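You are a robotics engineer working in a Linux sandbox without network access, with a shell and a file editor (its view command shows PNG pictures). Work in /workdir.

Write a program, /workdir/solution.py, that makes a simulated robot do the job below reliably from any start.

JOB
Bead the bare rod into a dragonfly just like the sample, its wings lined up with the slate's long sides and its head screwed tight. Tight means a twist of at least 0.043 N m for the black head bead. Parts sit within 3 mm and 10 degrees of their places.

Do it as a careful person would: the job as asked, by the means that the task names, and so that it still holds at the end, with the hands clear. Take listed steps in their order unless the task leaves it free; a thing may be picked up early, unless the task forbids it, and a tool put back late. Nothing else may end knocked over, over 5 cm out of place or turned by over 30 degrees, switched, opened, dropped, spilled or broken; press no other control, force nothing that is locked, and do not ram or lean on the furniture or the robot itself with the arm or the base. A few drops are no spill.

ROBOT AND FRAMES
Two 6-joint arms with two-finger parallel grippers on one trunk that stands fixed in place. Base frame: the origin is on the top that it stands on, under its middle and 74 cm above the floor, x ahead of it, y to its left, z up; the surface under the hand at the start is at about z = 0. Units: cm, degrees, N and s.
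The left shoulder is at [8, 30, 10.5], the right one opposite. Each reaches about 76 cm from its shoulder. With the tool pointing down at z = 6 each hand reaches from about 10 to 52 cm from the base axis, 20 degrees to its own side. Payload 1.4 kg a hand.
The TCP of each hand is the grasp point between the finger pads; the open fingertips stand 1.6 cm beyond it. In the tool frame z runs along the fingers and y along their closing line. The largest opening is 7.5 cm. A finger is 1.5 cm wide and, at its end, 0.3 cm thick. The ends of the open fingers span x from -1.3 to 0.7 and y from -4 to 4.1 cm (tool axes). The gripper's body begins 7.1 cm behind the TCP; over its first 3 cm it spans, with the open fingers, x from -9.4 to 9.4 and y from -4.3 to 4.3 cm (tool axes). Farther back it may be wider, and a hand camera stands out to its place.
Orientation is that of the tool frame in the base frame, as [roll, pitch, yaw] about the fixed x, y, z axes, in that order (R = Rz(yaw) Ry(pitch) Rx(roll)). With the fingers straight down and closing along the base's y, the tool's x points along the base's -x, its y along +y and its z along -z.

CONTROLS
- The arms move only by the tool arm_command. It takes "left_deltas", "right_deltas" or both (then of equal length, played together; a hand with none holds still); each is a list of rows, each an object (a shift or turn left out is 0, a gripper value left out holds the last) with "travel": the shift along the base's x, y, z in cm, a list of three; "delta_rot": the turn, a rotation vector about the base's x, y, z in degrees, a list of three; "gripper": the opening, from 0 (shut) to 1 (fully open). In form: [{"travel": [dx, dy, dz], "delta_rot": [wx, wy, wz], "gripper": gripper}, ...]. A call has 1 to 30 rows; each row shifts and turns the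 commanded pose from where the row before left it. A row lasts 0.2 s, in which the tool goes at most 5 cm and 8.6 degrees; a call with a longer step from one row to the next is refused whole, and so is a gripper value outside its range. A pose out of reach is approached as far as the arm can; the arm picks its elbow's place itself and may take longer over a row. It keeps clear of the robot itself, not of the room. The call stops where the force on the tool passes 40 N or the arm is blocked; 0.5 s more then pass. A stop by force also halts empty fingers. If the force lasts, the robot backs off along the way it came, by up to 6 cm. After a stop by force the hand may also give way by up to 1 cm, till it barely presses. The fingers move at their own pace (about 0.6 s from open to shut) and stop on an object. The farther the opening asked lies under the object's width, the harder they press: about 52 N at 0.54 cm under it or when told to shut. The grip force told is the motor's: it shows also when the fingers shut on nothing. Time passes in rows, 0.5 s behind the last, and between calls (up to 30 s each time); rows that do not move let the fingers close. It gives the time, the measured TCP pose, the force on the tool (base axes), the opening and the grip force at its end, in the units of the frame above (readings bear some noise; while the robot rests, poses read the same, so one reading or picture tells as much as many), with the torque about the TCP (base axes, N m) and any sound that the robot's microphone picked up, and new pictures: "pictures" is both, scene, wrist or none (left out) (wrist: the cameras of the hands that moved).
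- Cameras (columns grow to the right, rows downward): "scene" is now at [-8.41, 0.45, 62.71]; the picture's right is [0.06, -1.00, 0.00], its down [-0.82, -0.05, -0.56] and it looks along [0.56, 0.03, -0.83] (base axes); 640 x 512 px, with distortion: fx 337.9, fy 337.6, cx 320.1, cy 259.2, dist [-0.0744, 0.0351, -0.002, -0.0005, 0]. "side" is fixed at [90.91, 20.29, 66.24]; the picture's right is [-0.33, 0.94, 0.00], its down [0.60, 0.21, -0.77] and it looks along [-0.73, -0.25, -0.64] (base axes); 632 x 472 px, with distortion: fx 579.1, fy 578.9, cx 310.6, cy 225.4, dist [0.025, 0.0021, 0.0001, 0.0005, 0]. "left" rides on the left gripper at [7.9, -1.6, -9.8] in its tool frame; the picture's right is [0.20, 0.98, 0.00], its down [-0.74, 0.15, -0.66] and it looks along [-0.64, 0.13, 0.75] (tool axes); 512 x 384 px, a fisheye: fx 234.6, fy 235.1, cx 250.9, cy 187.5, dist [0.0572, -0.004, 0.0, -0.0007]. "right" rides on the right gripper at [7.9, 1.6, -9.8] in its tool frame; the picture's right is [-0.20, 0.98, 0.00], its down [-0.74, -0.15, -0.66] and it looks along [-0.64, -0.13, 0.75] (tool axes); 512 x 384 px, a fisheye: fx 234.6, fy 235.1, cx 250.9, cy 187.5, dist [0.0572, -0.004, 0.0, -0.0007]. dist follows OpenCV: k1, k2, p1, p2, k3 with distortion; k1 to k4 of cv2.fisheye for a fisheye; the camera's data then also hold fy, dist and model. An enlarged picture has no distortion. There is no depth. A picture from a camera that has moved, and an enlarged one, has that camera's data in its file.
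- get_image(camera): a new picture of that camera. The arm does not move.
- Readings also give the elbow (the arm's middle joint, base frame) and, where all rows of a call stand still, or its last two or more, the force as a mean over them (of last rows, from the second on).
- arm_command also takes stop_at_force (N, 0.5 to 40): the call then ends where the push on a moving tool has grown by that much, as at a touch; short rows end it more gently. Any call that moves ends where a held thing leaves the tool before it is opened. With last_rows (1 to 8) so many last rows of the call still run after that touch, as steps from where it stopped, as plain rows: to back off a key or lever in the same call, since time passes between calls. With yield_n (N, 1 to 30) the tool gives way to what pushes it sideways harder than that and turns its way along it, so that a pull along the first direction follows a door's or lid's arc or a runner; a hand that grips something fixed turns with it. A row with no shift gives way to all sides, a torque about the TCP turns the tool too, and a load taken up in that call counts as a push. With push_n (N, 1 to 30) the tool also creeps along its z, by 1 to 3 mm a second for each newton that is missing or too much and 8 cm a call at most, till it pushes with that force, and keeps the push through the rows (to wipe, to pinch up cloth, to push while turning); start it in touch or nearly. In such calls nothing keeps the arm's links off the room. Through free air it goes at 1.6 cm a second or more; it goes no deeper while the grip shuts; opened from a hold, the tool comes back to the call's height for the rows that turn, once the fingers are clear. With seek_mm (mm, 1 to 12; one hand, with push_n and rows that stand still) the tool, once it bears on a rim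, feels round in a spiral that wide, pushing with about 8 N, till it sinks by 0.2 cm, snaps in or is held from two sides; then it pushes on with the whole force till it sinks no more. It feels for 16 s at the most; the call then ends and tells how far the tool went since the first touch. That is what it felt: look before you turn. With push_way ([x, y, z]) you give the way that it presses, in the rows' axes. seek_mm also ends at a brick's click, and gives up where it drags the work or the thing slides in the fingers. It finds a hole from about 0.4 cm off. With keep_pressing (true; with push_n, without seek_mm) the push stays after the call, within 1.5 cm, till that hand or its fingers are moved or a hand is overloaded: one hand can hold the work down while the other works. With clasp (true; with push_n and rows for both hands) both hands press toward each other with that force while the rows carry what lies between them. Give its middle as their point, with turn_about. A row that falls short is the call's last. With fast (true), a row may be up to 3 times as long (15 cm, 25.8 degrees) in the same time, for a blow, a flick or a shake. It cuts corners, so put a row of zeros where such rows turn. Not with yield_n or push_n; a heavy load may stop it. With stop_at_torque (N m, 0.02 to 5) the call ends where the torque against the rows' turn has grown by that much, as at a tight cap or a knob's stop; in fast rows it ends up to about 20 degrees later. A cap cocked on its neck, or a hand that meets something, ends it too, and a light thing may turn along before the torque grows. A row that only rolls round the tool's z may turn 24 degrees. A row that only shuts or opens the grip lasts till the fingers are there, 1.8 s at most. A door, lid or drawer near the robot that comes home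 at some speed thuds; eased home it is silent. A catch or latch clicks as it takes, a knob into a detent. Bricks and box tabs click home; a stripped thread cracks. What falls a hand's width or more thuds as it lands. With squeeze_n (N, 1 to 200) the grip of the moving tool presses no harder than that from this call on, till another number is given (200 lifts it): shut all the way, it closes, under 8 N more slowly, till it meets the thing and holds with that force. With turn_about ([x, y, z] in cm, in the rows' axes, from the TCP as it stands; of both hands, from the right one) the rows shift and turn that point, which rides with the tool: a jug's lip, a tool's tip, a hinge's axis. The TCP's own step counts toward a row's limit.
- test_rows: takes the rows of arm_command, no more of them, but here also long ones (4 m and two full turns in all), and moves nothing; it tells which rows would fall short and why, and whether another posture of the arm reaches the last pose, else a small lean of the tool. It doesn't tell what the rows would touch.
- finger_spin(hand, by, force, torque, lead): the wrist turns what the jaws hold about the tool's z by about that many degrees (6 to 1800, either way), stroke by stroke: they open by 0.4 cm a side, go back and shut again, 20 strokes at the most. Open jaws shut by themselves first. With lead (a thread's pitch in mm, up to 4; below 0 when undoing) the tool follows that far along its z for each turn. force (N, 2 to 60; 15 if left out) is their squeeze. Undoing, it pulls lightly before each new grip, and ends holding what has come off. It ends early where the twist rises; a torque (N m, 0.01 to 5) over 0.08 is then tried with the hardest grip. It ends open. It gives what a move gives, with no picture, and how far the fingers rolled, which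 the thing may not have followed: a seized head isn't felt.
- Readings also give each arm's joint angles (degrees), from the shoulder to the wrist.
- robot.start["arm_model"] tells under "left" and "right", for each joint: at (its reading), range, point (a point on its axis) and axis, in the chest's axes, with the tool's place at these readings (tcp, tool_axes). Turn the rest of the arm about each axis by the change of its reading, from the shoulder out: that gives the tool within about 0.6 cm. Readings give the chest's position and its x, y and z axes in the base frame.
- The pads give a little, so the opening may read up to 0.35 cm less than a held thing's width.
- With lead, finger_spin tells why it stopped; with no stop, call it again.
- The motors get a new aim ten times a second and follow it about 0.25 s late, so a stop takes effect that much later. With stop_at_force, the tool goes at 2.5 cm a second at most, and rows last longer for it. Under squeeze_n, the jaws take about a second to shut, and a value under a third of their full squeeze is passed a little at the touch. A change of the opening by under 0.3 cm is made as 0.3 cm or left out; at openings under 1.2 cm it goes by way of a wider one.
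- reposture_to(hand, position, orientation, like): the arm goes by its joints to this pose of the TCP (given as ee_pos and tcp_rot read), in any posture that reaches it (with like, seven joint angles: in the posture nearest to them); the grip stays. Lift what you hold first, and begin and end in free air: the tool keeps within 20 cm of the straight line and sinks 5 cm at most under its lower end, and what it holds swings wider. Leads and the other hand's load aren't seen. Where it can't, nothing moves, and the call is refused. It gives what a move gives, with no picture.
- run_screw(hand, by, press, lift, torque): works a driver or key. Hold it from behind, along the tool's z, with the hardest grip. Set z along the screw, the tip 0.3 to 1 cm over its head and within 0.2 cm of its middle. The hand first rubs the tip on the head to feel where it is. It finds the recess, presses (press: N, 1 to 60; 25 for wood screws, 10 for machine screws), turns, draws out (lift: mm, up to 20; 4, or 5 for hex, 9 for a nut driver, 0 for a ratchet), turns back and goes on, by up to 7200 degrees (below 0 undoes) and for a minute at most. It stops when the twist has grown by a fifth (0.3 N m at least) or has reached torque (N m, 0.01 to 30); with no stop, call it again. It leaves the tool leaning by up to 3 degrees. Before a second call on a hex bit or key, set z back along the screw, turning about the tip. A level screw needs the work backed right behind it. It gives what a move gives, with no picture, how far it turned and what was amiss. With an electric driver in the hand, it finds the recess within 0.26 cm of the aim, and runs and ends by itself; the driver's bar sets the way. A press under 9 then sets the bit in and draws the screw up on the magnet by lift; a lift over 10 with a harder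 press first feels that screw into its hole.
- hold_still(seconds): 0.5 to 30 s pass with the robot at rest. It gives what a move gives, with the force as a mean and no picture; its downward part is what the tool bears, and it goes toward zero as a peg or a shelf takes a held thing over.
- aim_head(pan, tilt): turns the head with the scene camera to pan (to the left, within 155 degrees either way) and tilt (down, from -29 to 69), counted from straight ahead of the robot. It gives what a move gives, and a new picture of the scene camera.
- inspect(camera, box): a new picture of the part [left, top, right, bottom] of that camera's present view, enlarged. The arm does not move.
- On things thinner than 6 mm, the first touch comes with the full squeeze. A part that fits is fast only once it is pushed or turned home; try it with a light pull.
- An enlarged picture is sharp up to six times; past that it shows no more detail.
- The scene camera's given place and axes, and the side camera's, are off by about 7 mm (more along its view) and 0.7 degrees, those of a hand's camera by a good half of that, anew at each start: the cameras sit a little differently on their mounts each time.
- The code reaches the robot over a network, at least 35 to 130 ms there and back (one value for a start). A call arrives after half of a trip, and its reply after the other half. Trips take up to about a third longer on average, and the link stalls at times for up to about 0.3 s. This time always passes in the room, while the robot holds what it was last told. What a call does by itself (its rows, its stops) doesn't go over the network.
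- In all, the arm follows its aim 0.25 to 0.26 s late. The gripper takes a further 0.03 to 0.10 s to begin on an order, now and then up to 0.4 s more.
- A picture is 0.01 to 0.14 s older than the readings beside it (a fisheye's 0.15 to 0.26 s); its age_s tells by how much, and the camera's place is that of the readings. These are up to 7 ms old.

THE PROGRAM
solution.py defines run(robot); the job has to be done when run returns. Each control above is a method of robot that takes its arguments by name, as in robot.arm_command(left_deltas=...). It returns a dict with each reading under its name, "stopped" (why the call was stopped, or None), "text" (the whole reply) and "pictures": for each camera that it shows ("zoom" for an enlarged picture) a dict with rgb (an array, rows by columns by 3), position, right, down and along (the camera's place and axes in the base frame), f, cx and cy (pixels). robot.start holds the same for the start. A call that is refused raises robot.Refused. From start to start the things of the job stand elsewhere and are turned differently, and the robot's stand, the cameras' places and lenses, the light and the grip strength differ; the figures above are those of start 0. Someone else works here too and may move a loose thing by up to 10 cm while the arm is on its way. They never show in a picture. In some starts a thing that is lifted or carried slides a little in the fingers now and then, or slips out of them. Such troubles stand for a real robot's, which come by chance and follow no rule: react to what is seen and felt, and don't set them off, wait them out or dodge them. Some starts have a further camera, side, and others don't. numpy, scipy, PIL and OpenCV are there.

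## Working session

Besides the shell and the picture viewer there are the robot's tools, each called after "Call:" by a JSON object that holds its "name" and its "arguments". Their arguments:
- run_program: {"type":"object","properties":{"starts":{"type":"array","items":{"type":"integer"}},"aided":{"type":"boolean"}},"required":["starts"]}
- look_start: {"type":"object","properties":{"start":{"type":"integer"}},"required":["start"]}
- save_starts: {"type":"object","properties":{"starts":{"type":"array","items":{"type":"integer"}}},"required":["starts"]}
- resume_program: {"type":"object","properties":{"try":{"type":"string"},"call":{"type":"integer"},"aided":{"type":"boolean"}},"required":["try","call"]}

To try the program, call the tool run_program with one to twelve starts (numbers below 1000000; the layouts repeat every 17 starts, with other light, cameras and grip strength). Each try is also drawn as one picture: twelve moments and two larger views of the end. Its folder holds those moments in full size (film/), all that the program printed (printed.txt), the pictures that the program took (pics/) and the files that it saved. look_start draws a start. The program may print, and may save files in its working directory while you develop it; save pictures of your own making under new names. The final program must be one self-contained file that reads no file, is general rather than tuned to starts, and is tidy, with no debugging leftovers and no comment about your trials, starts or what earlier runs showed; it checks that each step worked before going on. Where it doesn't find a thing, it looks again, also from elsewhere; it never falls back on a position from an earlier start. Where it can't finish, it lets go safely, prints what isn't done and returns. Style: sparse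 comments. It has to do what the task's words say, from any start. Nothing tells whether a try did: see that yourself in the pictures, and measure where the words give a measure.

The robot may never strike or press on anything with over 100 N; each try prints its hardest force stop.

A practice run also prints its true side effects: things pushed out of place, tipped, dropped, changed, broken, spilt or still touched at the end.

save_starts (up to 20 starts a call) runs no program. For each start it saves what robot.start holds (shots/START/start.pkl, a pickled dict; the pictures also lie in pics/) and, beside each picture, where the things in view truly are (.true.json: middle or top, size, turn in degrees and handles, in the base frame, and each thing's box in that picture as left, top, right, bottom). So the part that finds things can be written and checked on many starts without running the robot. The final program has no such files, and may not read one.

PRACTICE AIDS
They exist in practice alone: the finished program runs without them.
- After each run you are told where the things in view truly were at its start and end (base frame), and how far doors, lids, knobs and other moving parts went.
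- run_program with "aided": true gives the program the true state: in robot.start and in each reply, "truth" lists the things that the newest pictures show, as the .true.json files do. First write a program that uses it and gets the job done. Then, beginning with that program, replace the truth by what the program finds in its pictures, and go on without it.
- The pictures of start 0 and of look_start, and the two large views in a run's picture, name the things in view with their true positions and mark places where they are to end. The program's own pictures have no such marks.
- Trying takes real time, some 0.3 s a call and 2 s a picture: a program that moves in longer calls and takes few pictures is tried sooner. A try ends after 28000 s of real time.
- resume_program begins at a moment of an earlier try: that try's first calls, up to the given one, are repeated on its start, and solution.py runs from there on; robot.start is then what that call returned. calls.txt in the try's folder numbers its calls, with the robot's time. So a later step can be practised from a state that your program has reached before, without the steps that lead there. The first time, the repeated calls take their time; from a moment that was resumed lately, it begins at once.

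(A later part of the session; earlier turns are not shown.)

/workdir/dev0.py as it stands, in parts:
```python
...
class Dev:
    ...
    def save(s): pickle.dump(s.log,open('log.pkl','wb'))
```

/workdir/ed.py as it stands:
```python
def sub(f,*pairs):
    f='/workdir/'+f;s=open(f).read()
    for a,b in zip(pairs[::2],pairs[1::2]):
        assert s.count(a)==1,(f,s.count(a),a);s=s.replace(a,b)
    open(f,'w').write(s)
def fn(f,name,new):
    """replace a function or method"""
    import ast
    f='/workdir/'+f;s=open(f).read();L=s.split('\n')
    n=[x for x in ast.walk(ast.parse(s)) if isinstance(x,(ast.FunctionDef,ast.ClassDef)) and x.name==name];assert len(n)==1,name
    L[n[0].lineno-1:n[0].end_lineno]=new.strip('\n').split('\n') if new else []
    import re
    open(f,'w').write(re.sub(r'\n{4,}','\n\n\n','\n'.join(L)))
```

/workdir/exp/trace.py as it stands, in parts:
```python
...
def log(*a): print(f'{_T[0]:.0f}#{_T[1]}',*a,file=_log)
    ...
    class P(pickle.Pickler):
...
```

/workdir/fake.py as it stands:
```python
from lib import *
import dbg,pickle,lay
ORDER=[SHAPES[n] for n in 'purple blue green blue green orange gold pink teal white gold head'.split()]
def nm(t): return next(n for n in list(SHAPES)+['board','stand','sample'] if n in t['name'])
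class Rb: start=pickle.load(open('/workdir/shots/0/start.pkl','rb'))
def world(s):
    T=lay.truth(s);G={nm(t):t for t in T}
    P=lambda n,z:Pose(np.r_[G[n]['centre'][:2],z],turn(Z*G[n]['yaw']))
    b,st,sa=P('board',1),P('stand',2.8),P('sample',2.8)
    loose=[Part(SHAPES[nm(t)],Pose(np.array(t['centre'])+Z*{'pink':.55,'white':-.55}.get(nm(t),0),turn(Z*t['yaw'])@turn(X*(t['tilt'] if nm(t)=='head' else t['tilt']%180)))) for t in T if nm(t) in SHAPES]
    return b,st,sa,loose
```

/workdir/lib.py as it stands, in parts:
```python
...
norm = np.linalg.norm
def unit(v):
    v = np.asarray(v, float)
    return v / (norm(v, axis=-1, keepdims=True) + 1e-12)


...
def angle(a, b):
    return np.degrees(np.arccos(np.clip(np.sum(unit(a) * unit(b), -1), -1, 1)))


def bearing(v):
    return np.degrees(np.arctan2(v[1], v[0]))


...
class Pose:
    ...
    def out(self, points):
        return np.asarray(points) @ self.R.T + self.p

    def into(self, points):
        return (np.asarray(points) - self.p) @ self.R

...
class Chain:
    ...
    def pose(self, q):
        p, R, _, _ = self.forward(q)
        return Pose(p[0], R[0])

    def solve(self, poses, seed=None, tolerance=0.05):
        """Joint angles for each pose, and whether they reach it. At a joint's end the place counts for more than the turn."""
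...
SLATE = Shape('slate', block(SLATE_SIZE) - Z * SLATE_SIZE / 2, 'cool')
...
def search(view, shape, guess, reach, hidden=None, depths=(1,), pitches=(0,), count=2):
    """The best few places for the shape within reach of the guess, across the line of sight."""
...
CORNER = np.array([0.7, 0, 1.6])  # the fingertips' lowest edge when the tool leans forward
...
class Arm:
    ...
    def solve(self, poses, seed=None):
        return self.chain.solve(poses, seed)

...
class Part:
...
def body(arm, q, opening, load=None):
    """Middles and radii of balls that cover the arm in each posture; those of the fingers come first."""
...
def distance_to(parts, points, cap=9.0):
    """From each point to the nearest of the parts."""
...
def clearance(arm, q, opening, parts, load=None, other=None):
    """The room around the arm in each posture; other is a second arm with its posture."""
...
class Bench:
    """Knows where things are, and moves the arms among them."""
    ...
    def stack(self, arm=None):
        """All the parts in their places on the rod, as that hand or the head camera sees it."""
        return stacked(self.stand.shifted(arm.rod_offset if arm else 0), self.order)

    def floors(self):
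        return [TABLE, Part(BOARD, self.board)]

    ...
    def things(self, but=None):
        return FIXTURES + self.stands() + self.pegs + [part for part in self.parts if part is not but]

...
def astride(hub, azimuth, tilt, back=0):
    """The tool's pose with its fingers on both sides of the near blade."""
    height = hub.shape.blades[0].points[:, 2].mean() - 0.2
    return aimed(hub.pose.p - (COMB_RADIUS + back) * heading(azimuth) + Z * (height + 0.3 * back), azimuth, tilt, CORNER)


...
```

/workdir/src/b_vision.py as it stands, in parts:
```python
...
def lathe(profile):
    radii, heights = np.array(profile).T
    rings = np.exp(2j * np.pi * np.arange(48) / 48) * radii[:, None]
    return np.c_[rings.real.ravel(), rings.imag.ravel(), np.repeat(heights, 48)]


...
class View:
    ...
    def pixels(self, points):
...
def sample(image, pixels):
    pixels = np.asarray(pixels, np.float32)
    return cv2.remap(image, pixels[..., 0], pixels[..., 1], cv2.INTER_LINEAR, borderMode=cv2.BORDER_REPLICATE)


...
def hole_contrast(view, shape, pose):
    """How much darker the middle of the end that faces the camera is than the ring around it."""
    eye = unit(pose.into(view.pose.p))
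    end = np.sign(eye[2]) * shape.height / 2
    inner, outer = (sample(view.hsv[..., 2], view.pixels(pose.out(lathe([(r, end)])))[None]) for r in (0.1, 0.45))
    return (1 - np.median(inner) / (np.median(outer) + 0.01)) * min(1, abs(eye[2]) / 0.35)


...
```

```bash
cd /workdir && export OMP_NUM_THREADS=1; time (python t28.py 0 4 > /tmp/a0 & python t28.py 1 4 > /tmp/a1; wait); cat > e1.py <<'E'
from ed import *
fn('src/b_vision.py','hole_contrast','''def hole_contrast(view, shape, pose):
    """How clear the edge of the hole is, all round, in the end that faces the camera."""
    eye = unit(pose.into(view.pose.p))
    rings = pose.out(lathe([(r, np.sign(eye[2]) * shape.height / 2) for r in np.arange(0.2, 0.38, 0.025)]))
    shade = np.log(sample(view.hsv[..., 2], view.pixels(rings).reshape(8, -1, 2)) + 0.05)
    return min(1, np.percentile(np.abs(shade[2:] - shade[:-2]).max(0), 30) / 0.2) * min(1, abs(eye[2]) / 0.35)
''')
E
PYTHONPATH=. python e1.py; python build.py; time (python t28.py 0 4 > /tmp/b0 & python t28.py 1 4 > /tmp/b1; wait); paste -d'\n' <(cat /tmp/a0 /tmp/a1) <(cat /tmp/b0 /tmp/b1) | grep -v '\[\]' | cut -c1-200
```

```text
028_49 True 0.61 ['gold s0.75 t0/90']
19_5 True 0.6 ['blue s0.35 t0/0']
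19_5 True 0.6 ['blue s0.46 t0/0']
028_39 True 0.64 ['MISS blue[41.4, -20.6]']
028_39 True 0.64 ['MISS blue[41.4, -20.6]']
real	1m48.061s
user	3m13.546s
sys	0m4.441s

real	1m52.817s
user	3m14.340s
sys	0m4.808s
```

```bash
cd /workdir && cat > t57.py <<'E'
from fake import *
np.set_printoptions(linewidth=250,suppress=True,precision=1)
B=Bench(Rb)
for n in (12,0,4,16,7):
    B.board,B.stand,B.sample,B.parts=world(n);B.order=ORDER;B.done=12;print(n,B.stand.p,bearing(B.stand.R[:,0]))
    for name in('pink','white'):
        hub=next(p for p in B.stack() if p.shape.name==name);things=[p for p in B.things() if norm((p.pose.p-hub.pose.p)[:2])>1]
        az=np.arange(-110,111,5)
        for arm in B.arms:
            for tilt in (48,55,62,70):
                r=[]
                for back in(0,4.5):
                    q,ok=arm.solve([astride(hub,a,tilt,back) for a in az]);room=clearance(arm,q,7.5,things)
                    r.append(''.join('|' if a==0 and o and m>1 else '.' if not o else 'x' if m<1 else 'o' for a,o,m in zip(az,ok,room)))
                if n in(12,0):print(name,arm.name[0],tilt,*r)
E
python t57.py
```

```text
12 [39.9  5.3  2.8] 0.0
pink l 48 oooooooooooooooooooooo|ooooooo............... ..oooooooooooooooooooo|oooooo................
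pink l 55 .ooooooooooooooooooooo|ooooooo............... ..oooooooooooooooooooo|ooooo.................
pink l 62 .ooooooooooooooooooooo|ooooooo............... ..oooooooooooooxxxoooo|ooooo.................
pink l 70 .ooooooooooooooooooooo|oooooo................ ...oooooooooooxxxxxooo|ooooo.................
pink r 48 ..................oooo|oooooooooooooooooooooo ...................ooo|oooooooooooooooooooooo
pink r 55 ..................oooo|oooooooooooooooooooooo ...................ooo|oooooooooooooooooooooo
pink r 62 ..................oooo|oooooooooooooooooooooo ...................ooo|oooooooooooooooooooooo
pink r 70 ..................oooo|oooooooooooooooooooooo ...................ooo|ooooooooooooooooooooo.
white l 48 ..oooooooooooooooooooo|oooooo................ ...ooooooooooooooooooo|oooo..................
white l 55 ..oooooooooooooooooooo|oooooo................ ...ooooooooooooooooooo|oooo..................
white l 62 ..oooooooooooooooooooo|oooooo................ ...ooooooooooooxxxxooo|oooo..................
white l 70 ..oooooooooooooooooooo|oooooo................ ...oooooooooooxxxxxxoo|oooo..................
white r 48 ...................ooo|ooooooooooooooooooooo. ....................oo|oooooooooooooooooooo..
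white r 55 ...................ooo|oooooooooooooooooooooo ....................oo|ooooooooooooooooooooo.
white r 62 ..................oooo|oooooooooooooooooooooo ...................ooo|ooooooooooooooooooooo.
white r 70 ..................oooo|oooooooooooooooooooooo ...................ooo|ooooooooooooooooooooo.
0 [37.5  5.5  2.8] 0.0
pink l 48 oooooooooooooooooooooo|ooooooo............... .ooooooooooooooooooooo|ooooo.................
pink l 55 oooooooooooooooooooooo|ooooooo............... ..ooooooooooooxxxxoooo|ooooo.................
pink l 62 .ooooooooooooooooooooo|oooooo................ ..oooooooooooxxxxxxxoo|ooooo.................
pink l 70 .ooooooooooooooooooooo|oooooo................ ...ooooooooooxxxxxxxoo|oooo..................
pink r 48 ..................oooo|oooooooooooooooooooooo ...................ooo|oooooooooooooooooooooo
pink r 55 ..................oooo|oooooooooooooooooooooo ...................ooo|oooooooooooooooooooooo
pink r 62 ..................oooo|oooooooooooooooooooooo ...................ooo|oooooooooooooooooooooo
pink r 70 ..................oooo|oooooooooooooooooooooo ...................ooo|oooooooooooooooooooooo
white l 48 .ooooooooooooooooooooo|oooooo................ ...ooooooooooooooooooo|oooo..................
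white l 55 .ooooooooooooooooooooo|oooooo................ ...oooooooooooxxxxoooo|oooo..................
white l 62 .ooooooooooooooooooooo|ooooo................. ...ooooooooooxxxxxxxoo|oooo..................
white l 70 ..oooooooooooooxxxoooo|ooooo................. ...ooooooooooxxxxxxxoo|ooo...................
white r 48 ...................ooo|oooooooooooooooooooooo ....................oo|ooooooooooooooooooooo.
white r 55 ...................ooo|oooooooooooooooooooooo ....................oo|ooooooooooooooooooooo.
white r 62 ...................ooo|oooooooooooooooooooooo ....................oo|ooooooooooooooooooooo.
white r 70 ...................ooo|oooooooooooooooooooooo ....................oo|ooooooooooooooooooooo.
4 [42.2  4.5  2.8] 2.0
16 [39.9  6.1  2.8] -3.0000000000000004
7 [37.6  5.3  2.8] -1.0
```

```bash
cd /workdir && ls runs/033_start64 runs/033_start64/film | head -60 | tr '\n' ' '; grep -E "^ *(536|690|691) " runs/033_start64/calls.txt | cut -c1-600; python - <<'E'
from PIL import Image
import glob
F=[sorted(glob.glob(f'/workdir/runs/033_start{s}/film/*'))[9] for s in (64,54,55,53)]
print(F,Image.open(F[0]).size)
W=Image.new('RGB',(1400,1100))
for i,f in enumerate(F):W.paste(Image.open(f).resize((700,550)),(i%2*700,i//2*550))
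W.save('/workdir/v/m.png')
E
```

```text
runs/033_start64: calls.txt ck_149.pkl ck_193.pkl ck_250.pkl ck_284.pkl ck_316.pkl ck_359.pkl ck_389.pkl ck_421.pkl ck_461.pkl ck_495.pkl ck_527.pkl ck_718.pkl ck_82.pkl dbg film film.png fits.pkl log.txt moves.txt pics printed.txt solution.py  runs/033_start64/film: 00_0s.png 01_59s.png 02_101s.png 03_173s.png 04_250s.png 05_383s.png 06_533s.png 07_780s.png 08_914s.png 09_1137s.png 10_1330s.png 11_1526s.png 536 979.9 s arm_command
690 1431.8 s inspect
691 1436.4 s arm_command
['/workdir/runs/033_start64/film/09_1137s.png', '/workdir/runs/033_start54/film/09_1151s.png', '/workdir/runs/033_start55/film/09_1066s.png', '/workdir/runs/033_start53/film/09_1353s.png'] (640, 400)
```

View /workdir/v/m.png

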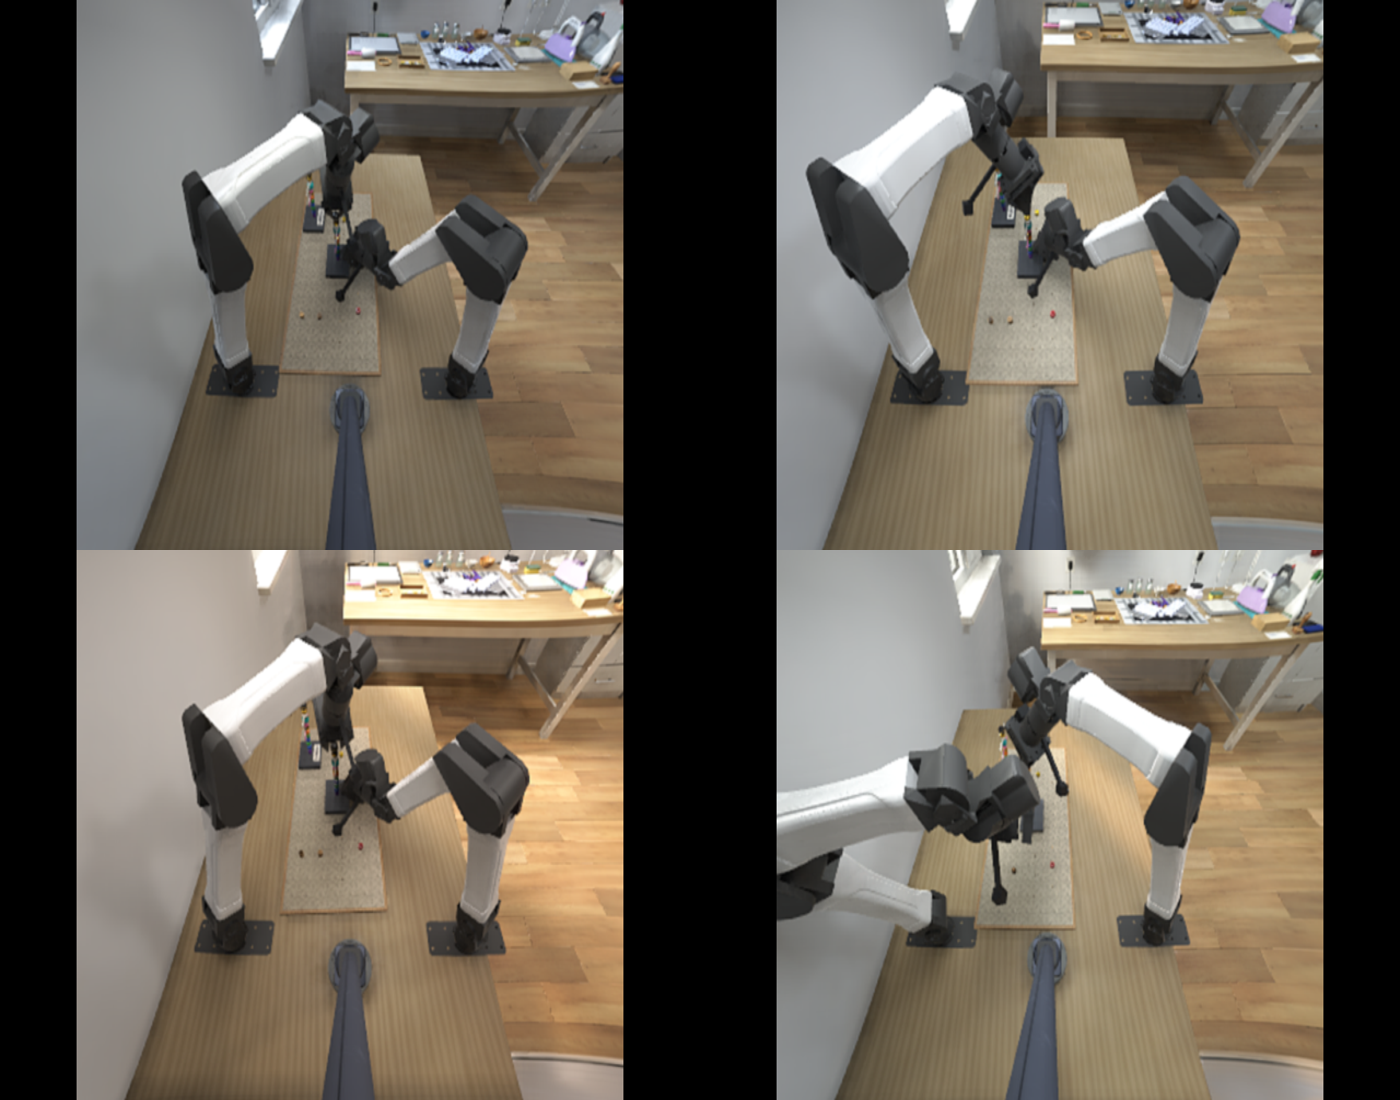

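```bash
cd /workdir && cat exp/r1.py; cat > ck.py <<'E'
from fake import *
import lib
def load(f):
    class U(pickle.Unpickler):
        def persistent_load(s,i):return eval(i,vars(lib),{'robot':Rb})
    return U(open(f,'rb')).load()
E
cat > t58.py <<'E'
from ck import *
import glob,re
np.set_printoptions(linewidth=250,suppress=True,precision=1)
for d in sorted(glob.glob('runs/033_*')+glob.glob('runs/028_*')):
    M=[l for l in open(d+'/moves.txt') if 'press_down' in l]
    if not M:continue
    call=int(re.search(r'#(\d+)',M[0])[1]);ck=max((f for f in glob.glob(d+'/ck_*') if int(f.split('_')[-1][:-4])<call),key=lambda f:int(f.split('_')[-1][:-4]))
    B=load(ck);arm=B.arms[M[0].split()[1]=='r'];v=[np.array(x.split(),float) for x in re.findall(r'\[([^\]]*)\]',M[0])];q=v[0]
    m,r=body(arm,q,0);c=distance_to(B.floors()+[Part(SLATE,B.stand)],m[0])-r;P=arm.chain.pose(q)
    S=[float(x) for l in open(d+'/log.txt') if ' stroke ' in l for x in re.findall(r'slate \[[^\]]*\] y(-?[\d.]+)',l)]
    print(d[5:],arm.name[0],q,'give',v[1][1:4],'tilt',angle(P.R[:,2],-Z).round(),'cam',c[-1].round(1),'fing',c[:36].reshape(2,6,3).min((0,2)),'beads',(distance_to(B.stack()[:7],m[0])-r).min().round(1),'spot',B.stand.into(P.out(CORNER)),'turn',S[-1]-S[0])
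E
python t58.py
```

```text
def _run(robot):
    b=_load('/workdir/runs/021_start15/ck_104.pkl',robot)
    gl=Arm.glide
    def glide(s,*a,**k):
        if s.load: locate(s.look(s.tool.out(CORNER)),s.load.shape,s.tool@s.load.pose,1,.3,5)
        gl(s,*a,**k)
    Arm.glide=glide
    try:fetch(b,SHAPES['gold'],0)
    except Setback as e:print(e)
028_start35 r [ 41.3  17.3 122.9 -11.5  96.5  52.2] give [  2.6   2.  -10.7] tilt 54.0 cam 5.2 fing [-0.1  0.1  0.4  0.8  1.3  2.2] beads 0.6 spot [ 1.8 -0.9 -0. ] turn 111.0
028_start39 l [ 35.6  21.4 123.1 -26.3  81.3  39.8] give [  3.2   1.2 -10.3] tilt 62.0 cam 5.2 fing [-0.   0.2  0.4  0.7  1.1  2.1] beads 1.1 spot [1.7 1.1 0.1] turn -280.0
028_start41 r [ 46.9  15.5 132.6 -26.9 100.2  50.1] give [  4.    1.4 -11. ] tilt 62.0 cam 5.2 fing [-0.2  0.   0.2  0.5  0.9  1.5] beads -0.6 spot [ 0.1  0.5 -0.1] turn 28.0
028_start43 r [ 44.2  14.1 126.4 -12.8  97.4  53. ] give [  2.4   2.4 -10.6] tilt 54.0 cam 5.2 fing [-0.1  0.1  0.4  0.8  1.4  2.3] beads 0.5 spot [ 1.3 -1.  -0. ] turn 89.0
028_start44 r [ 44.   13.6 127.1 -15.1  94.9  51. ] give [  3.    2.1 -11. ] tilt 54.0 cam 5.2 fing [-0.1  0.1  0.3  0.8  1.3  2.1] beads 0.3 spot [ 1.7 -0.7 -0.1] turn -78.0
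028_start45 r [ 41.5  21.1 124.6 -26.8 103.3  52.2] give [  3.5   1.5 -10.6] tilt 62.0 cam 5.2 fing [-0.3 -0.1  0.1  0.4  0.8  1.4] beads 0.5 spot [ 1.5 -1.  -0.2] turn -99.0
028_start48 r [ 44.   15.6 124.3 -10.3  98.5  53.8] give [  2.7   2.2 -10.8] tilt 54.0 cam 5.2 fing [-0.1  0.2  0.4  0.8  1.4  2.2] beads 0.1 spot [ 1.5 -0.5  0. ] turn 2.0
033_start51 r [ 34.6  19.2 125.  -21.2  66.8  27.6] give [ 3.1  1.  -9.8] tilt 61.0 cam 5.2 fing [-0.2 -0.   0.2  0.5  1.   2.4] beads 1.2 spot [ 1.7 -1.1 -0.1] turn -1.0
033_start53 r [ 34.5  20.5 123.4 -20.   66.1  25. ] give [  2.8   1.4 -10.4] tilt 62.0 cam 5.2 fing [-0.1  0.1  0.3  0.6  1.1  2.2] beads 1.0 spot [ 1.7 -0.8  0. ] turn 0.0
033_start54 r [ 42.9  16.6 123.6  -9.4  96.2  50.3] give [ 2.4  1.9 -9.9] tilt 54.0 cam 5.2 fing [-0.1  0.1  0.3  0.8  1.3  2.2] beads 0.5 spot [ 1.5 -1.  -0.1] turn -6.0
033_start55 r [ 40.8  18.7 127.3 -27.1  99.7  55. ] give [  3.6   1.1 -10.3] tilt 61.0 cam 5.2 fing [-0.2 -0.   0.2  0.5  0.9  1.5] beads 0.3 spot [ 1.5 -0.8 -0.1] turn 0.0
033_start59 r [ 36.2  17.5 127.1 -25.5  68.7  29.7] give [  3.2   1.3 -10.4] tilt 61.0 cam 5.2 fing [-0.2  0.   0.2  0.5  1.   2.4] beads 1.2 spot [ 1.6 -1.2 -0.1] turn -2.0
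033_start64 r [ 43.8  13.5 134.6 -29.   99.5  53.3] give [  3.9   2.1 -11.9] tilt 62.0 cam 5.2 fing [-0.1  0.1  0.3  0.6  1.   1.7] beads 0.5 spot [ 1.2 -0.9  0. ] turn -24.0
033_start67 r [ 33.9  23.4 119.  -18.   68.9  30.9] give [ 2.8  1.1 -9.5] tilt 61.0 cam 5.2 fing [-0.1  0.   0.2  0.6  1.1  2.4] beads 1.1 spot [ 1.6 -1.1 -0.1] turn 0.0
```

```bash
cd /workdir && ls && wc -l src/*.py && cat src/i_finish.py
```

```text
__pycache__
an1.py
an10.py
an2.py
an20.py
an3.py
an4.py
an5.py
an6.py
an7.py
an8.py
an9.py
build.py
ck.py
dbg.py
dev0.py
e1.py
ed.py
exp
fake.py
fits.py
kin0.py
lay.py
lib.py
m1.py
mont.py
mos.py
pics
plot.py
runs
shots
show.py
sim.py
sim2.py
solution.py
src
start0
t1.py
t10.py
t11.py
t12.py
t13.py
t14.py
t15.py
t16.py
t17.py
t18.py
t2.py
t20.py
t21.py
t22.py
t23.py
t24.py
t25.py
t26.py
t27.py
t28.py
t3.py
t30.py
t31.py
t32.py
t33.py
t4.py
t40.py
t41.py
t42.py
t43.py
t44.py
t45.py
t46.py
t47.py
t5.py
t50.py
t51.py
t52.py
t53.py
t54.py
t55.py
t56.py
t57.py
t58.py
t6.py
t7.py
t8.py
t9.py
v
   144 src/a_geom.py
   414 src/b_vision.py
   254 src/c_arm.py
   204 src/d_survey.py
   105 src/e_room.py
   134 src/f_bench.py
   256 src/g_grasp.py
    94 src/g_slide.py
   191 src/h_thread.py
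   195 src/i_finish.py
   121 src/j_run.py
  2112 total
# ---------------------------------------------------------------- lining the wings up

COMB_RADIUS = 3.3


def wing_errors(bench):
    """For each pair of wings on the rod, its angle to the slate's long sides."""
    view, errors = bench.look_at_stand(), {}
    for part in bench.stack()[:bench.done]:
        if part.shape.blades:
            pose, fit = wing_direction(view, part.shape, part.pose, np.arange(-90, 90.))
            if fit < 0.2:
                raise Setback(f'the {full_name(part.shape)} are not to be seen on the rod')
            errors[part.shape] = wrap(bearing(bench.stand.R.T @ pose.R[:, 0]), 180)
    return errors


def astride(hub, azimuth, tilt, back=0):
    """The tool's pose with its fingers on both sides of the near blade."""
    height = hub.shape.blades[0].points[:, 2].mean() - 0.2
    return aimed(hub.pose.p - (COMB_RADIUS + back) * heading(azimuth) + Z * (height + 0.3 * back), azimuth, tilt, CORNER)


def comb(bench, shape, error, bias):
    """Leads the near blade round between the open fingers, and closes them until it has no play."""
    hub, plans = next(part for part in bench.stack() if part.shape is shape), []
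    things = [part for part in bench.things() if norm((part.pose.p - hub.pose.p)[:2]) > 1]
    for arm in bench.arms:
        for line in bearing(hub.pose.R[:, 0]) + bias + np.array([0, 180]):
            for tilt in (55, 62):
                azimuths = line + np.linspace(error - np.clip(error, -15, 15), 0, 8)
                q, ok = arm.solve([astride(hub, azimuths[0], tilt, 4.5), *(astride(hub, a, tilt) for a in azimuths)])
                room = min(3, clearance(arm, q, FULL_OPENING, things).min()) if ok.all() else -9
                plans.append((room + min(arm.slack(q).min(), 40) / 100, arm, tilt, azimuths, q[0]))
    room, arm, tilt, azimuths, posture = max(plans, key=lambda plan: plan[0])
    if room < 1:
        raise Setback(f'the {full_name(shape)} are out of reach')
    bench.travel(arm, posture, FULL_OPENING)
    for back in (4.5, 0):
        if not find_tip(bench, arm):
            raise Setback('the rod is not where it was')
        if back:
            arm.follow(arm.solve([astride(hub, a, tilt).shifted(arm.rod_offset) for a in azimuths], arm.q)[0], 1)
    arm.settle(astride(hub, azimuths[-1], tilt).shifted(arm.rod_offset), 0.08, 0.3, 3)
    for opening in (3, 1.5, 0.45, 3):
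        arm.grip(opening, 4)
    arm.glide(astride(hub, azimuths[-1], tilt, 6).shifted(arm.rod_offset), 1)


def line_up_wings(bench):
    biases = {}
    for attempt in range(8):
        errors = wing_errors(bench)
        astray = [shape for shape in errors if abs(errors[shape]) > 4.5 + 0.4 * attempt]
        if not astray:
            return
        shape = astray[0]
        biases[shape] = np.clip(biases[shape] - 0.6 * errors[shape], -8, 8) if shape in biases else 0
        comb(bench, shape, errors[shape], biases[shape])
    raise Setback('the wings could not be lined up')


# ---------------------------------------------------------------- screwing the head on

THREAD_TURNS = 6
RUNNING_SQUEEZE, TIGHTENING_SQUEEZE = 3, 12  # the pads slip on the head at about 0.0085 N m for each newton


def widest_stroke(bench, arm, other_posture):
    """The tilt and the falling azimuths of the longest clockwise stroke that the hand has room for."""
    middle, other = bench.stack()[-1].pose.p + Z * THREAD_LENGTH, (bench.other(arm), other_posture)
    azimuths, strokes = arm.bearing_of(middle) + np.arange(50, -51, -5), []
    things = [part for part in bench.things() if norm((part.pose.p - middle)[:2]) > 1]
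    for tilt in (35, 40, 45, 50):
        q, ok = arm.solve([aimed(middle, azimuth, tilt) for azimuth in azimuths])
        ok &= (arm.slack(q) > 2) & (clearance(arm, q, 4, things, None, other) > 2)
        strokes += [(tilt, azimuths[run]) for run in np.split(np.arange(len(ok)), np.flatnonzero(np.diff(ok)) + 1) if ok[run[0]]]
    return max(strokes, key=lambda stroke: len(stroke[1]) - stroke[0] / 4, default=(0, []))


class Screwing:
    """One hand that turns the head stroke by stroke, by circling it."""

    def __init__(self, bench, arm):
        self.bench, self.arm = bench, arm
        self.tilt, self.azimuths = widest_stroke(bench, arm, bench.other(arm).q)
        if len(self.azimuths) < 5:
            raise Setback(f'the {arm.name} hand has no room to turn the head')
        self.marks, self.middles = np.linspace(self.azimuths[-1], self.azimuths[0], 4), []
        middle = bench.stack(arm)[-1].pose.p + Z * THREAD_LENGTH / 2
        bench.travel(arm, arm.nearest(aimed(middle + 2.5 * Z - heading(self.marks[0]), self.marks[0], self.tilt)), 4)
        middle = self.find_head(middle, 2.5).p
        for mark in self.marks:
            arm.glide(aimed(middle + 0.2 * Z, mark, self.tilt))
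            head = self.find_head(middle, 1)
            middle = head.p
            self.middles.append(middle)
        self.phase, self.lead = bearing(head.R[:, 0]), np.zeros(3)
        self.middles = np.array(self.middles)  # the readings put the head at another place for each azimuth

    def find_head(self, middle, reach):
        view = self.arm.look(middle, 3 if reach > 1 else 6)
        hidden = self.arm.cover(self.arm.tool.into(middle), view.pose.p)
        seen, score = locate(view, HEAD, Pose(middle, np.eye(3)), reach, 0.5 * reach, 3, None if reach > 1 else hidden)
        if score < 0.35:
            raise Setback('the head is not on the rod')
        return seen

    def circle(self, azimuths, point, lead=0):
        middles = np.stack([np.interp(azimuths, self.marks, column) for column in self.middles.T], 1)
        points = np.linspace(point, point + lead, len(azimuths))
        path, _ = self.arm.solve([aimed(m, a, self.tilt, p) for m, a, p in zip(middles, azimuths, points)], self.arm.q)
        self.arm.follow(path)

    def stroke(self, squeeze, span):
        """Turns the fingers by up to span, and brings them back open. Tells whether the head's dots have moved."""
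        arm = self.arm
        miss = arm.tool.into(self.middles[-1]) - GRIP_POINT
        self.lead = np.clip(self.lead - 0.6 * miss, -0.5, 0.5)
        if np.any(np.abs(miss) > [0.25, 0.15, 0.25]):
            arm.settle(aimed(self.middles[-1], self.azimuths[0], self.tilt), 0.17, 0.2, 2, GRIP_POINT)
        point, start = arm.tool.into(self.middles[-1]) * [1, 0, 1], bearing(arm.tool.R[:, 2])
        arm.grip(0, squeeze)
        if arm.width < 1.5:
            raise Setback('the fingers missed the head')
        self.circle(self.azimuths[1:span // 5 + 1], point)
        turned = wrap(start - bearing(arm.tool.R[:, 2]))
        self.bench.turned += turned
        arm.grip(3.6, SQUEEZE)
        self.circle(np.linspace(self.azimuths[0] - turned, self.azimuths[0], 12)[1:], GRIP_POINT, self.lead)
        head, phase = self.find_head(self.middles[-1], 1), self.phase
        self.middles += head.p - self.middles[-1]
        self.phase = bearing(head.R[:, 0])
        return abs(wrap(self.phase - phase, 360 / BELT_DOTS)) > 1.8


def start_thread(bench, arm):
    """Gives the head its first turn before the fingers let go of it."""
    middle = arm.tool.out(arm.load.pose.p)
    path, ok = arm.solve([arm.tool.turned(turn(-Z * a), middle) for a in range(5, 41, 5)], arm.q)
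    other = bench.other(arm)
    ok &= clearance(arm, path, 4, stacked(bench.sample, bench.order) + FIXTURES, None, (other, other.q)) > 1.5
    if ok[0]:
        arm.follow(path[np.logical_and.accumulate(ok)])


def plan_hold(bench, arm):
    """The pose in which the shut fingers press on the slate, with the most room left for the other hand."""
    spots = [bench.stand.out([x, y, 0]) for x in (-3.3, -1.7, 0, 1.7, 3.3) for y in (-2.5, 0, 2.5) if np.hypot(x, y) > 2.4]
    turns = [attitude(arm.bearing_of(bench.stand.p) + swing, tilt, roll)
             for swing in range(-45, 46, 15) for tilt in (40, 48, 56) for roll in (0, 45, 90, -45, -90)]
    poses = [Pose(spot - R @ CORNER, R) for spot in spots for R in turns]
    q, ok = arm.solve(poses)
    middles, radii = body(arm, q, 0)
    lever = norm(middles[0] - poses[0].out(CORNER), axis=1)
    around = bench.floors() + [part for part in bench.things() if part.pose is not bench.stand]
    room = np.where(ok, ((distance_to(around, middles) - radii) / np.interp(lever, [1, 20], [0.7, 1.3])).min(1), -9)
    chosen = [k for k in np.argsort(-room)[:60] if room[k] > 1]
    spans = [len(widest_stroke(bench, bench.other(arm), q[k])[1]) for k in chosen]
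    merits = [min(span, 12) / 4 + min(room[k], 2.5) - norm(poses[k].out(CORNER) - bench.stand.p) / 3 for k, span in zip(chosen, spans)]
    return (max(merits), poses[chosen[np.argmax(merits)]]) if chosen else (0, None)


def hold_slate(bench, arm, pose):
    back = 3.5 * Z - 2 * pose.R[:, 2] * [1, 1, 0]
    bench.travel(arm, arm.nearest(pose.shifted(back)), 4)
    foot = bench.stack()[0]
    seen, score = locate(arm.look(foot.pose.p, 3), foot.shape, foot.pose, 2.5, 1.2, 4)
    if score < 0.3:
        raise Setback('the stand is not where it was')
    arm.grip(0)
    arm.glide(pose.shifted(seen.p - foot.pose.p + 1.5 * Z))
    arm.glide(pose.shifted(seen.p - foot.pose.p + 0.2 * Z), 0.7)
    arm.press_down(8)


def screw_tight(bench):
    """Runs the head down lightly. It is tight once the pads slip on it under twice the twist that is asked for."""
    bench.look_at_stand()
    (merit, pose), holder = max(((plan_hold(bench, arm), arm) for arm in bench.arms),
                                key=lambda plan: plan[0][0] + plan[1].distance_of(bench.stand.p) / 20)
    if pose is None:
        raise Setback('no hand has room to hold the slate')
    hold_slate(bench, holder, pose)
    screwing, still = Screwing(bench, bench.other(holder)), 0
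    limit = max(bench.turned + 360 * 3, 360 * 2 * THREAD_TURNS)
    while not bench.tight:
        if bench.turned > limit:
            raise Setback('the head does not come tight')
        if still < (2 if bench.turned > 360 * (THREAD_TURNS - 1) else 4):
            still = 0 if screwing.stroke(RUNNING_SQUEEZE, 90) else still + 1
        else:
            bench.tight, still = not any(screwing.stroke(TIGHTENING_SQUEEZE, span) for span in (40, 25)), still - 1
    for arm in (screwing.arm, holder):
        arm.glide(hover_over(arm, arm.tool))
```

```bash
cd /workdir && cat src/j_run.py src/h_thread.py
```

```text
# ---------------------------------------------------------------- the job


def get_acquainted(bench):
    """Each hand learns its errors from the bare stand, and has its say on what the sample is made of."""
    for arm in bench.arms:
        watch(bench, arm)
        slate, score = locate(arm.look(bench.stand.p, 2.5), SLATE, bench.stand, 4, 2, 5)
        if score > 0.2:
            arm.learn(slate, bench.stand, (4 * X, 4 * Y, -4 * X, -4 * Y), 0.5)
        if not find_tip(bench, arm):
            raise Setback('the rod is not where it was')
        view = arm.look(bench.sample.p + Z * ROD_LENGTH / 2, 2)
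        bench.readings.append(read_stack(view, Pose(locate(view, SLATE, bench.sample, 2, 1, 3)[0].p, bench.sample.R)))
    votes = [(sum(fit for other, fit in bench.readings if other == order), order) for order, _ in bench.readings]
    vote, order = max(votes, key=lambda vote: vote[0])
    if vote < 0.3:
        raise Setback('the sample could not be read')
    bench.order = order


def fetch(bench, shape):
    """Picks such a part up, and gives the arm that holds it."""
    if not any(part.shape is shape for part in bench.parts):
        bench.search_by_hand(shape)
    for _ in range(4):
        parts = sorted((part for part in bench.parts if part.shape is shape), key=lambda part: -part.score)
        grasps = [choose_grasp(bench, part) for part in parts[:bench.order[bench.done:].count(shape)]]
        if not any(grasps):
            raise Setback(f'no hand can reach the {full_name(shape)}')
        grasp = max(filter(None, grasps), key=lambda g: g.cost)
        if pick(bench, grasp):
            return grasp.arm
    raise Setback(f'the lie of the {full_name(shape)} is not clear')


def add_part(bench):
    shape = bench.order[bench.done]
    for _ in range(5):
        arm = next((arm for arm in bench.arms if arm.load), None) or fetch(bench, shape)
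        choice = handling_cost(arm, shape, arm.load.pose.R, bench.stand, 5) < 7 and choose_yaw(bench, arm)
        if choice:
            break
        set_down(bench, arm)
    else:
        raise Setback(f'the {full_name(shape)} could not be stood up')
    bench.tried = bench.done
    thread(bench, arm, *choice)
    if shape is HEAD:
        start_thread(bench, arm)
    let_go(arm)
    if not is_threaded(bench, bench.other(arm)):
        raise Setback(f'the {full_name(shape)} did not go on the rod')
    bench.done += 1


def free_hands(bench, keep_wings=False):
    """Takes the hands off the work and has them put down what they hold. Wings topple easily, so they may be kept."""
    for arm in bench.arms if bench.stand else ():
        if arm.width < 0.6:
            arm.load = None
        if clearance(arm, arm.q, arm.width, bench.floors() + bench.stands(), arm.load)[0] < 1.5:
            arm.back_off()
    for arm in bench.arms:
        if arm.load:
            look_at_load(arm)
            bench.tried = None
            if not (keep_wings and arm.load.shape.blades):
                set_down(bench, arm)


def work(bench):
    free_hands(bench, keep_wings=bench.whim < 1.2)
    bench.survey()
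    if not bench.order:
        get_acquainted(bench)
    elif bench.tried == bench.done and is_threaded(bench, bench.arms[0]):
        bench.done += 1
    if not any(arm.load for arm in bench.arms):
        gather(bench)
    while bench.done < len(bench.order):
        if bench.done and bench.order[bench.done - 1].blades and not any(arm.load for arm in bench.arms):
            line_up_wings(bench)
        add_part(bench)
        bench.whim = 0
    if not bench.tight:
        screw_tight(bench)
    line_up_wings(bench)


def left_undone(bench):
    if not bench.order:
        return 'nothing is threaded'
    if bench.done < len(bench.order):
        return 'the rod lacks the ' + ', '.join(map(full_name, bench.order[bench.done:]))
    return 'the wings are not lined up' if bench.tight else 'the head is not screwed tight'


def succeeds(bench, step):
    try:
        step(bench)
    except Exception as trouble:  # a refused call or a fit that goes astray calls for a fresh look as well
        print(f'Setback: {trouble}.')
        return False
    return True


def run(robot):
    bench, failures = Bench(robot), []
    for arm in bench.arms:
        arm.calibrate()
    while len(failures) < 16 and failures.count(bench.done) < 5:
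        bench.whim = 0.5 * failures.count(bench.done)
        if succeeds(bench, work):
            print('The dragonfly is finished.')
            return
        failures.append(bench.done)
    for _ in range(3):
        if succeeds(bench, free_hands) and succeeds(bench, Bench.park_both):
            break
    print(f'Not done: {left_undone(bench)}.')
# ---------------------------------------------------------------- threading


def clutter(bench, arm, poses):
    """From 0 to 1 for each pose of the tool: how nearly the sample stands behind the rod for its camera."""
    sights = unit(np.array([bench.stand.p - pose.out(arm.mount.p) for pose in poses]) * [1, 1, 0])
    apart = bench.sample.p - bench.stand.p
    return np.interp(np.abs(np.cross(sights, apart)[:, 2]), [2.5, 4, 8], [1, 0.2, 0]) * (sights @ apart > 0)


def watch(bench, arm, way=None, other=None):
    """Brings the arm's camera level with the rod's tip, looking about that way."""
    tip = bench.stand.p + Z * ROD_LENGTH
    way = arm.bearing_of(tip) + 14 * arm.side if way is None else way
    poses = [Pose(tip - distance * heading(azimuth) + 2.5 * Z, attitude(azimuth, tilt))
             for azimuth in way + arm.side * (np.array([0, -10, 10, -20, 20, -30, -45]) - 14 * bench.whim)
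             for tilt in (45, 52, 37, 60, 70) for distance in (14, 17, 12)]
    q, ok = arm.solve(poses)
    room = np.where(ok, clearance(arm, q, FULL_OPENING, bench.floors() + bench.things()), -9)
    if room.max() < 1.5:
        raise Setback(f'the {arm.name} hand has no place to watch the rod from')
    merits = np.minimum(room, 3) - 9 * (room < 1.5) - clutter(bench, arm, poses) - np.arange(len(poses)) / 100
    if other:
        merits += np.minimum(clearance(arm, q, FULL_OPENING, [], None, other), 4.5) / 4
    best = merits.argmax()
    if norm(arm.tool.p - poses[best].p) > 1.5 or not arm.watching:
        bench.travel(arm, q[best], FULL_OPENING)
        arm.watching = True


def free_rod(bench):
    return rod_shape(np.clip(ROD_LENGTH - sum(shape.height for shape in bench.order[:bench.done]), THREAD_LENGTH, 3.5))


def find_tip(bench, arm):
    """Where little of the rod is bare, the top bead leads to it."""
    rod, tip = free_rod(bench), bench.tip(arm)
    shape, guess, depth_spread = rod, Pose(tip, np.eye(3)), 0.3
    if rod.height < 3:
        beads = [part for part in bench.stack(arm)[:bench.done] if not part.shape.blades]
        bead = max(beads[-2:], key=lambda part: part.shape.radius)
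        shape, guess, depth_spread = bead.shape, bead.pose, 0.7
    seen, score = locate(arm.look(tip - Z, 3), shape, guess, 3, depth_spread, 4)
    if score > 0.45 and shape is rod:
        ray = unit(arm.lens.pose.into(seen.p))
        arm.learn(seen, guess.shifted(-arm.rod_offset), depth_weight=0)
        camera = arm.tool @ arm.mount
        seen.p = camera.out(ray * norm(guess.p - camera.p))
    if score > 0.3:
        arm.rod_offset += seen.p - guess.p
    return score > 0.3


def mouth_of(load):
    return load.pose.out([0, 0, -load.shape.height / 2])


def over_rod(bench, arm, yaw, gap):
    """The tool's pose that holds the load upright, turned to yaw, that far over the tip."""
    return Pose(bench.tip(arm) + Z * (gap + arm.load.shape.height / 2), turn(Z * yaw)) @ arm.load.pose.inverse()


def choose_yaw(bench, arm):
    """How to turn the load over the rod, and the posture for it; None where the arm can't."""
    shape, yaws = arm.load.shape, np.arange(0, 360, 2.)
    poses = [over_rod(bench, arm, yaw, gap) for gap in (0.8, 3) for yaw in yaws]
    q, ok = arm.chain.solve(poses, tolerance=0.9)
    (low, high), ok = q.reshape(2, -1, 6), ok[:len(yaws)]
    swings = wrap(np.array([bearing(pose.R[:, 2]) for pose in poses[:len(yaws)]]) - arm.bearing_of(bench.stand.p))
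    costs = np.abs(swings - 12 * (1 if shape is HEAD else arm.side)) / 10 + 2 * clutter(bench, arm, poses[:len(yaws)])
    if shape.blades:
        costs += np.abs(wrap(yaws - bearing(bench.stand.R[:, 0]), 180))
    room = clearance(arm, high, 4, bench.things())
    best = (costs + 20 * np.maximum(0, 2 - room) + 3 * np.maximum(0, 2 - arm.slack(low)) + 1000 * ~ok).argmin()
    if not ok[best] or room[best] < 0.8:
        return None
    return yaws[best], arm.nearest(poses[len(yaws) + best], mouth_of(arm.load))


def look_at_tip(bench, seer, shape):
    return seer.look(bench.tip(seer) + 0.5 * Z, 4 if shape.blades else 5 if seer.load else 6)


def see_load(arm, seer, view, shift=0):
    """The arm's load in the seer's view, or None."""
    shape, guess = arm.load.shape, (arm.tool @ arm.load.pose).shifted(seer.rod_offset - arm.rod_offset + shift)
    spreads = (0.5, 0.15, 3) if seer is arm else (1.4, 1.2, (3, 8, 3)) if shape.blades else (1.4, 0.15, 5)
    seen, score = locate(view, shape.whole, guess, *spreads, arm.cover(arm.load.pose.p, view.pose.p))
    return Part(shape, seen) if score > 0.22 else None


def measure_gap(bench, arm):
    """From the rod's tip to the mouth of the load, as both hands' cameras see it; None where they don't."""
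    rod, load, axes, offsets = free_rod(bench), arm.load, [], []
    for seer in (arm, bench.other(arm)):
        view = look_at_tip(bench, seer, load.shape)
        tip, score = locate(view, rod, Pose(bench.tip(seer), np.eye(3)), min(1, rod.height / 1.5), 0.3, 4)
        if score < 0.25:
            return None
        shift = (tip.p - bench.tip(seer)) * (seer is not arm)
        seen = None if seer is arm and load.shape.blades else see_load(arm, seer, view, shift)
        if seer is arm and not (seen and abs(arm.tool.into(seen.pose.p)[1]) < 0.2):
            seen = Part(load.shape, arm.tool @ load.pose)
        if not seen:
            return None
        seer.rod_offset += shift
        sight = tip.p - view.pose.p
        across = unit(np.cross(sight, Z))
        for axis in [across] if seer is arm else [across, unit(np.cross(across, sight))]:
            axes.append(axis)
            offsets.append(axis @ unit(mouth_of(seen) - view.pose.p) * norm(sight))
    gap = np.linalg.solve(axes, offsets)
    note_lean(arm, seen.pose, tip.R[:, 2] if rod.height > 1.5 else Z, sight)
    arm.rod_offset += arm.tool.out(mouth_of(load)) - gap - bench.tip(arm)
    return gap


def note_lean(arm, seen, upright, sight):
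    """Where the load is seen to have turned about the jaws' line, its pose in the hand follows."""
    believed, sight = (arm.tool @ arm.load.pose).R[:, 2], unit(sight)
    share = sight @ arm.tool.R[:, 1]
    lean = sight @ (turn_of(turn_between(upright, seen.R[:, 2])) - turn_of(turn_between(Z, believed)))
    if abs(lean) > 5 and abs(share) > 0.5:
        arm.load.pose = arm.load.pose.turned(turn(Y * 0.7 * lean / share), arm.load.pose.p)


def slide_on(bench, arm, gap):
    """Lowers the load over the tip, and tells whether the other hand sees it well down."""
    watcher = bench.other(arm)
    depth, enough = (0.3, -0.05) if arm.load.shape is HEAD else (0.8, 0.45)
    for boost in (0, 0.2):
        arm.sink(gap + depth, boost)
        seen = see_load(arm, watcher, look_at_tip(bench, watcher, arm.load.shape))
        gap = (mouth_of(seen) - bench.tip(watcher) if seen else arm.tool.out(mouth_of(arm.load)) - bench.tip(arm))[2]
        if gap < -enough:
            return True
    arm.sink(gap - 1)
    return False


def thread(bench, arm, yaw, posture):
    """Sets the load on the rod's tip."""
    watcher = bench.other(arm)
    way = bearing(arm.chain.pose(posture).R[:, 2]) + (72 if arm.load.shape.blades else 58) * arm.side
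    if clearance(arm, posture, arm.width, [], arm.load, (watcher, watcher.q))[0] < 3:
        watch(bench, watcher, way, (arm, posture))
    bench.travel(arm, posture)
    watch(bench, watcher, way, (arm, posture))
    if np.abs(arm.q - posture).max() > 5:
        bench.travel(arm, posture, make_way=False)
    gap, blind = None, 0
    for attempt in range(14):
        if gap is None:
            look_at_load(arm)
            blind += 1
            if blind > 5 or not find_tip(bench, watcher):
                break
            find_tip(bench, arm)
            arm.glide(over_rod(bench, arm, yaw, 1.2))
        gap = measure_gap(bench, arm)
        if gap is None:
            yaw += 3 * blind * (-1) ** blind
            continue
        mouth = mouth_of(arm.load)
        slant = arm.rise(mouth)
        if norm((gap - slant * (gap[2] + 0.15))[:2]) > 0.12 + 0.008 * attempt or gap[2] > 1:
            arm.settle(arm.raised(over_rod(bench, arm, yaw, -0.15), 0.75, mouth), 0.09, 0.25, 4, mouth)
        elif slide_on(bench, arm, gap[2]):
            return
        else:
            gap = None
    raise Setback(f'the {full_name(arm.load.shape)} could not be lined up with the rod')


def shows_threaded(bench, arm):
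    part = bench.stack(arm)[bench.done]
    view = arm.look(part.pose.p, 4 if part.shape.blades else 5)
    if part.shape.blades:
        part.pose, _ = wing_direction(view, part.shape, part.pose)
    seen, score = locate(view, part.shape.whole, part.pose, 1.2, 0.5, 3)
    return score > (0.25 if part.shape.blades else 0.4) and abs(seen.p[2] - part.pose.p[2] - 0.4 * (part.shape is HEAD)) < 0.6


def is_threaded(bench, arm):
    """Whether the next part is seen in its place on the rod, by that hand or else by the other."""
    for seer in (arm, bench.other(arm)):
        if not seer.watching:
            watch(bench, seer)
        if shows_threaded(bench, seer):
            return True
    return False
```

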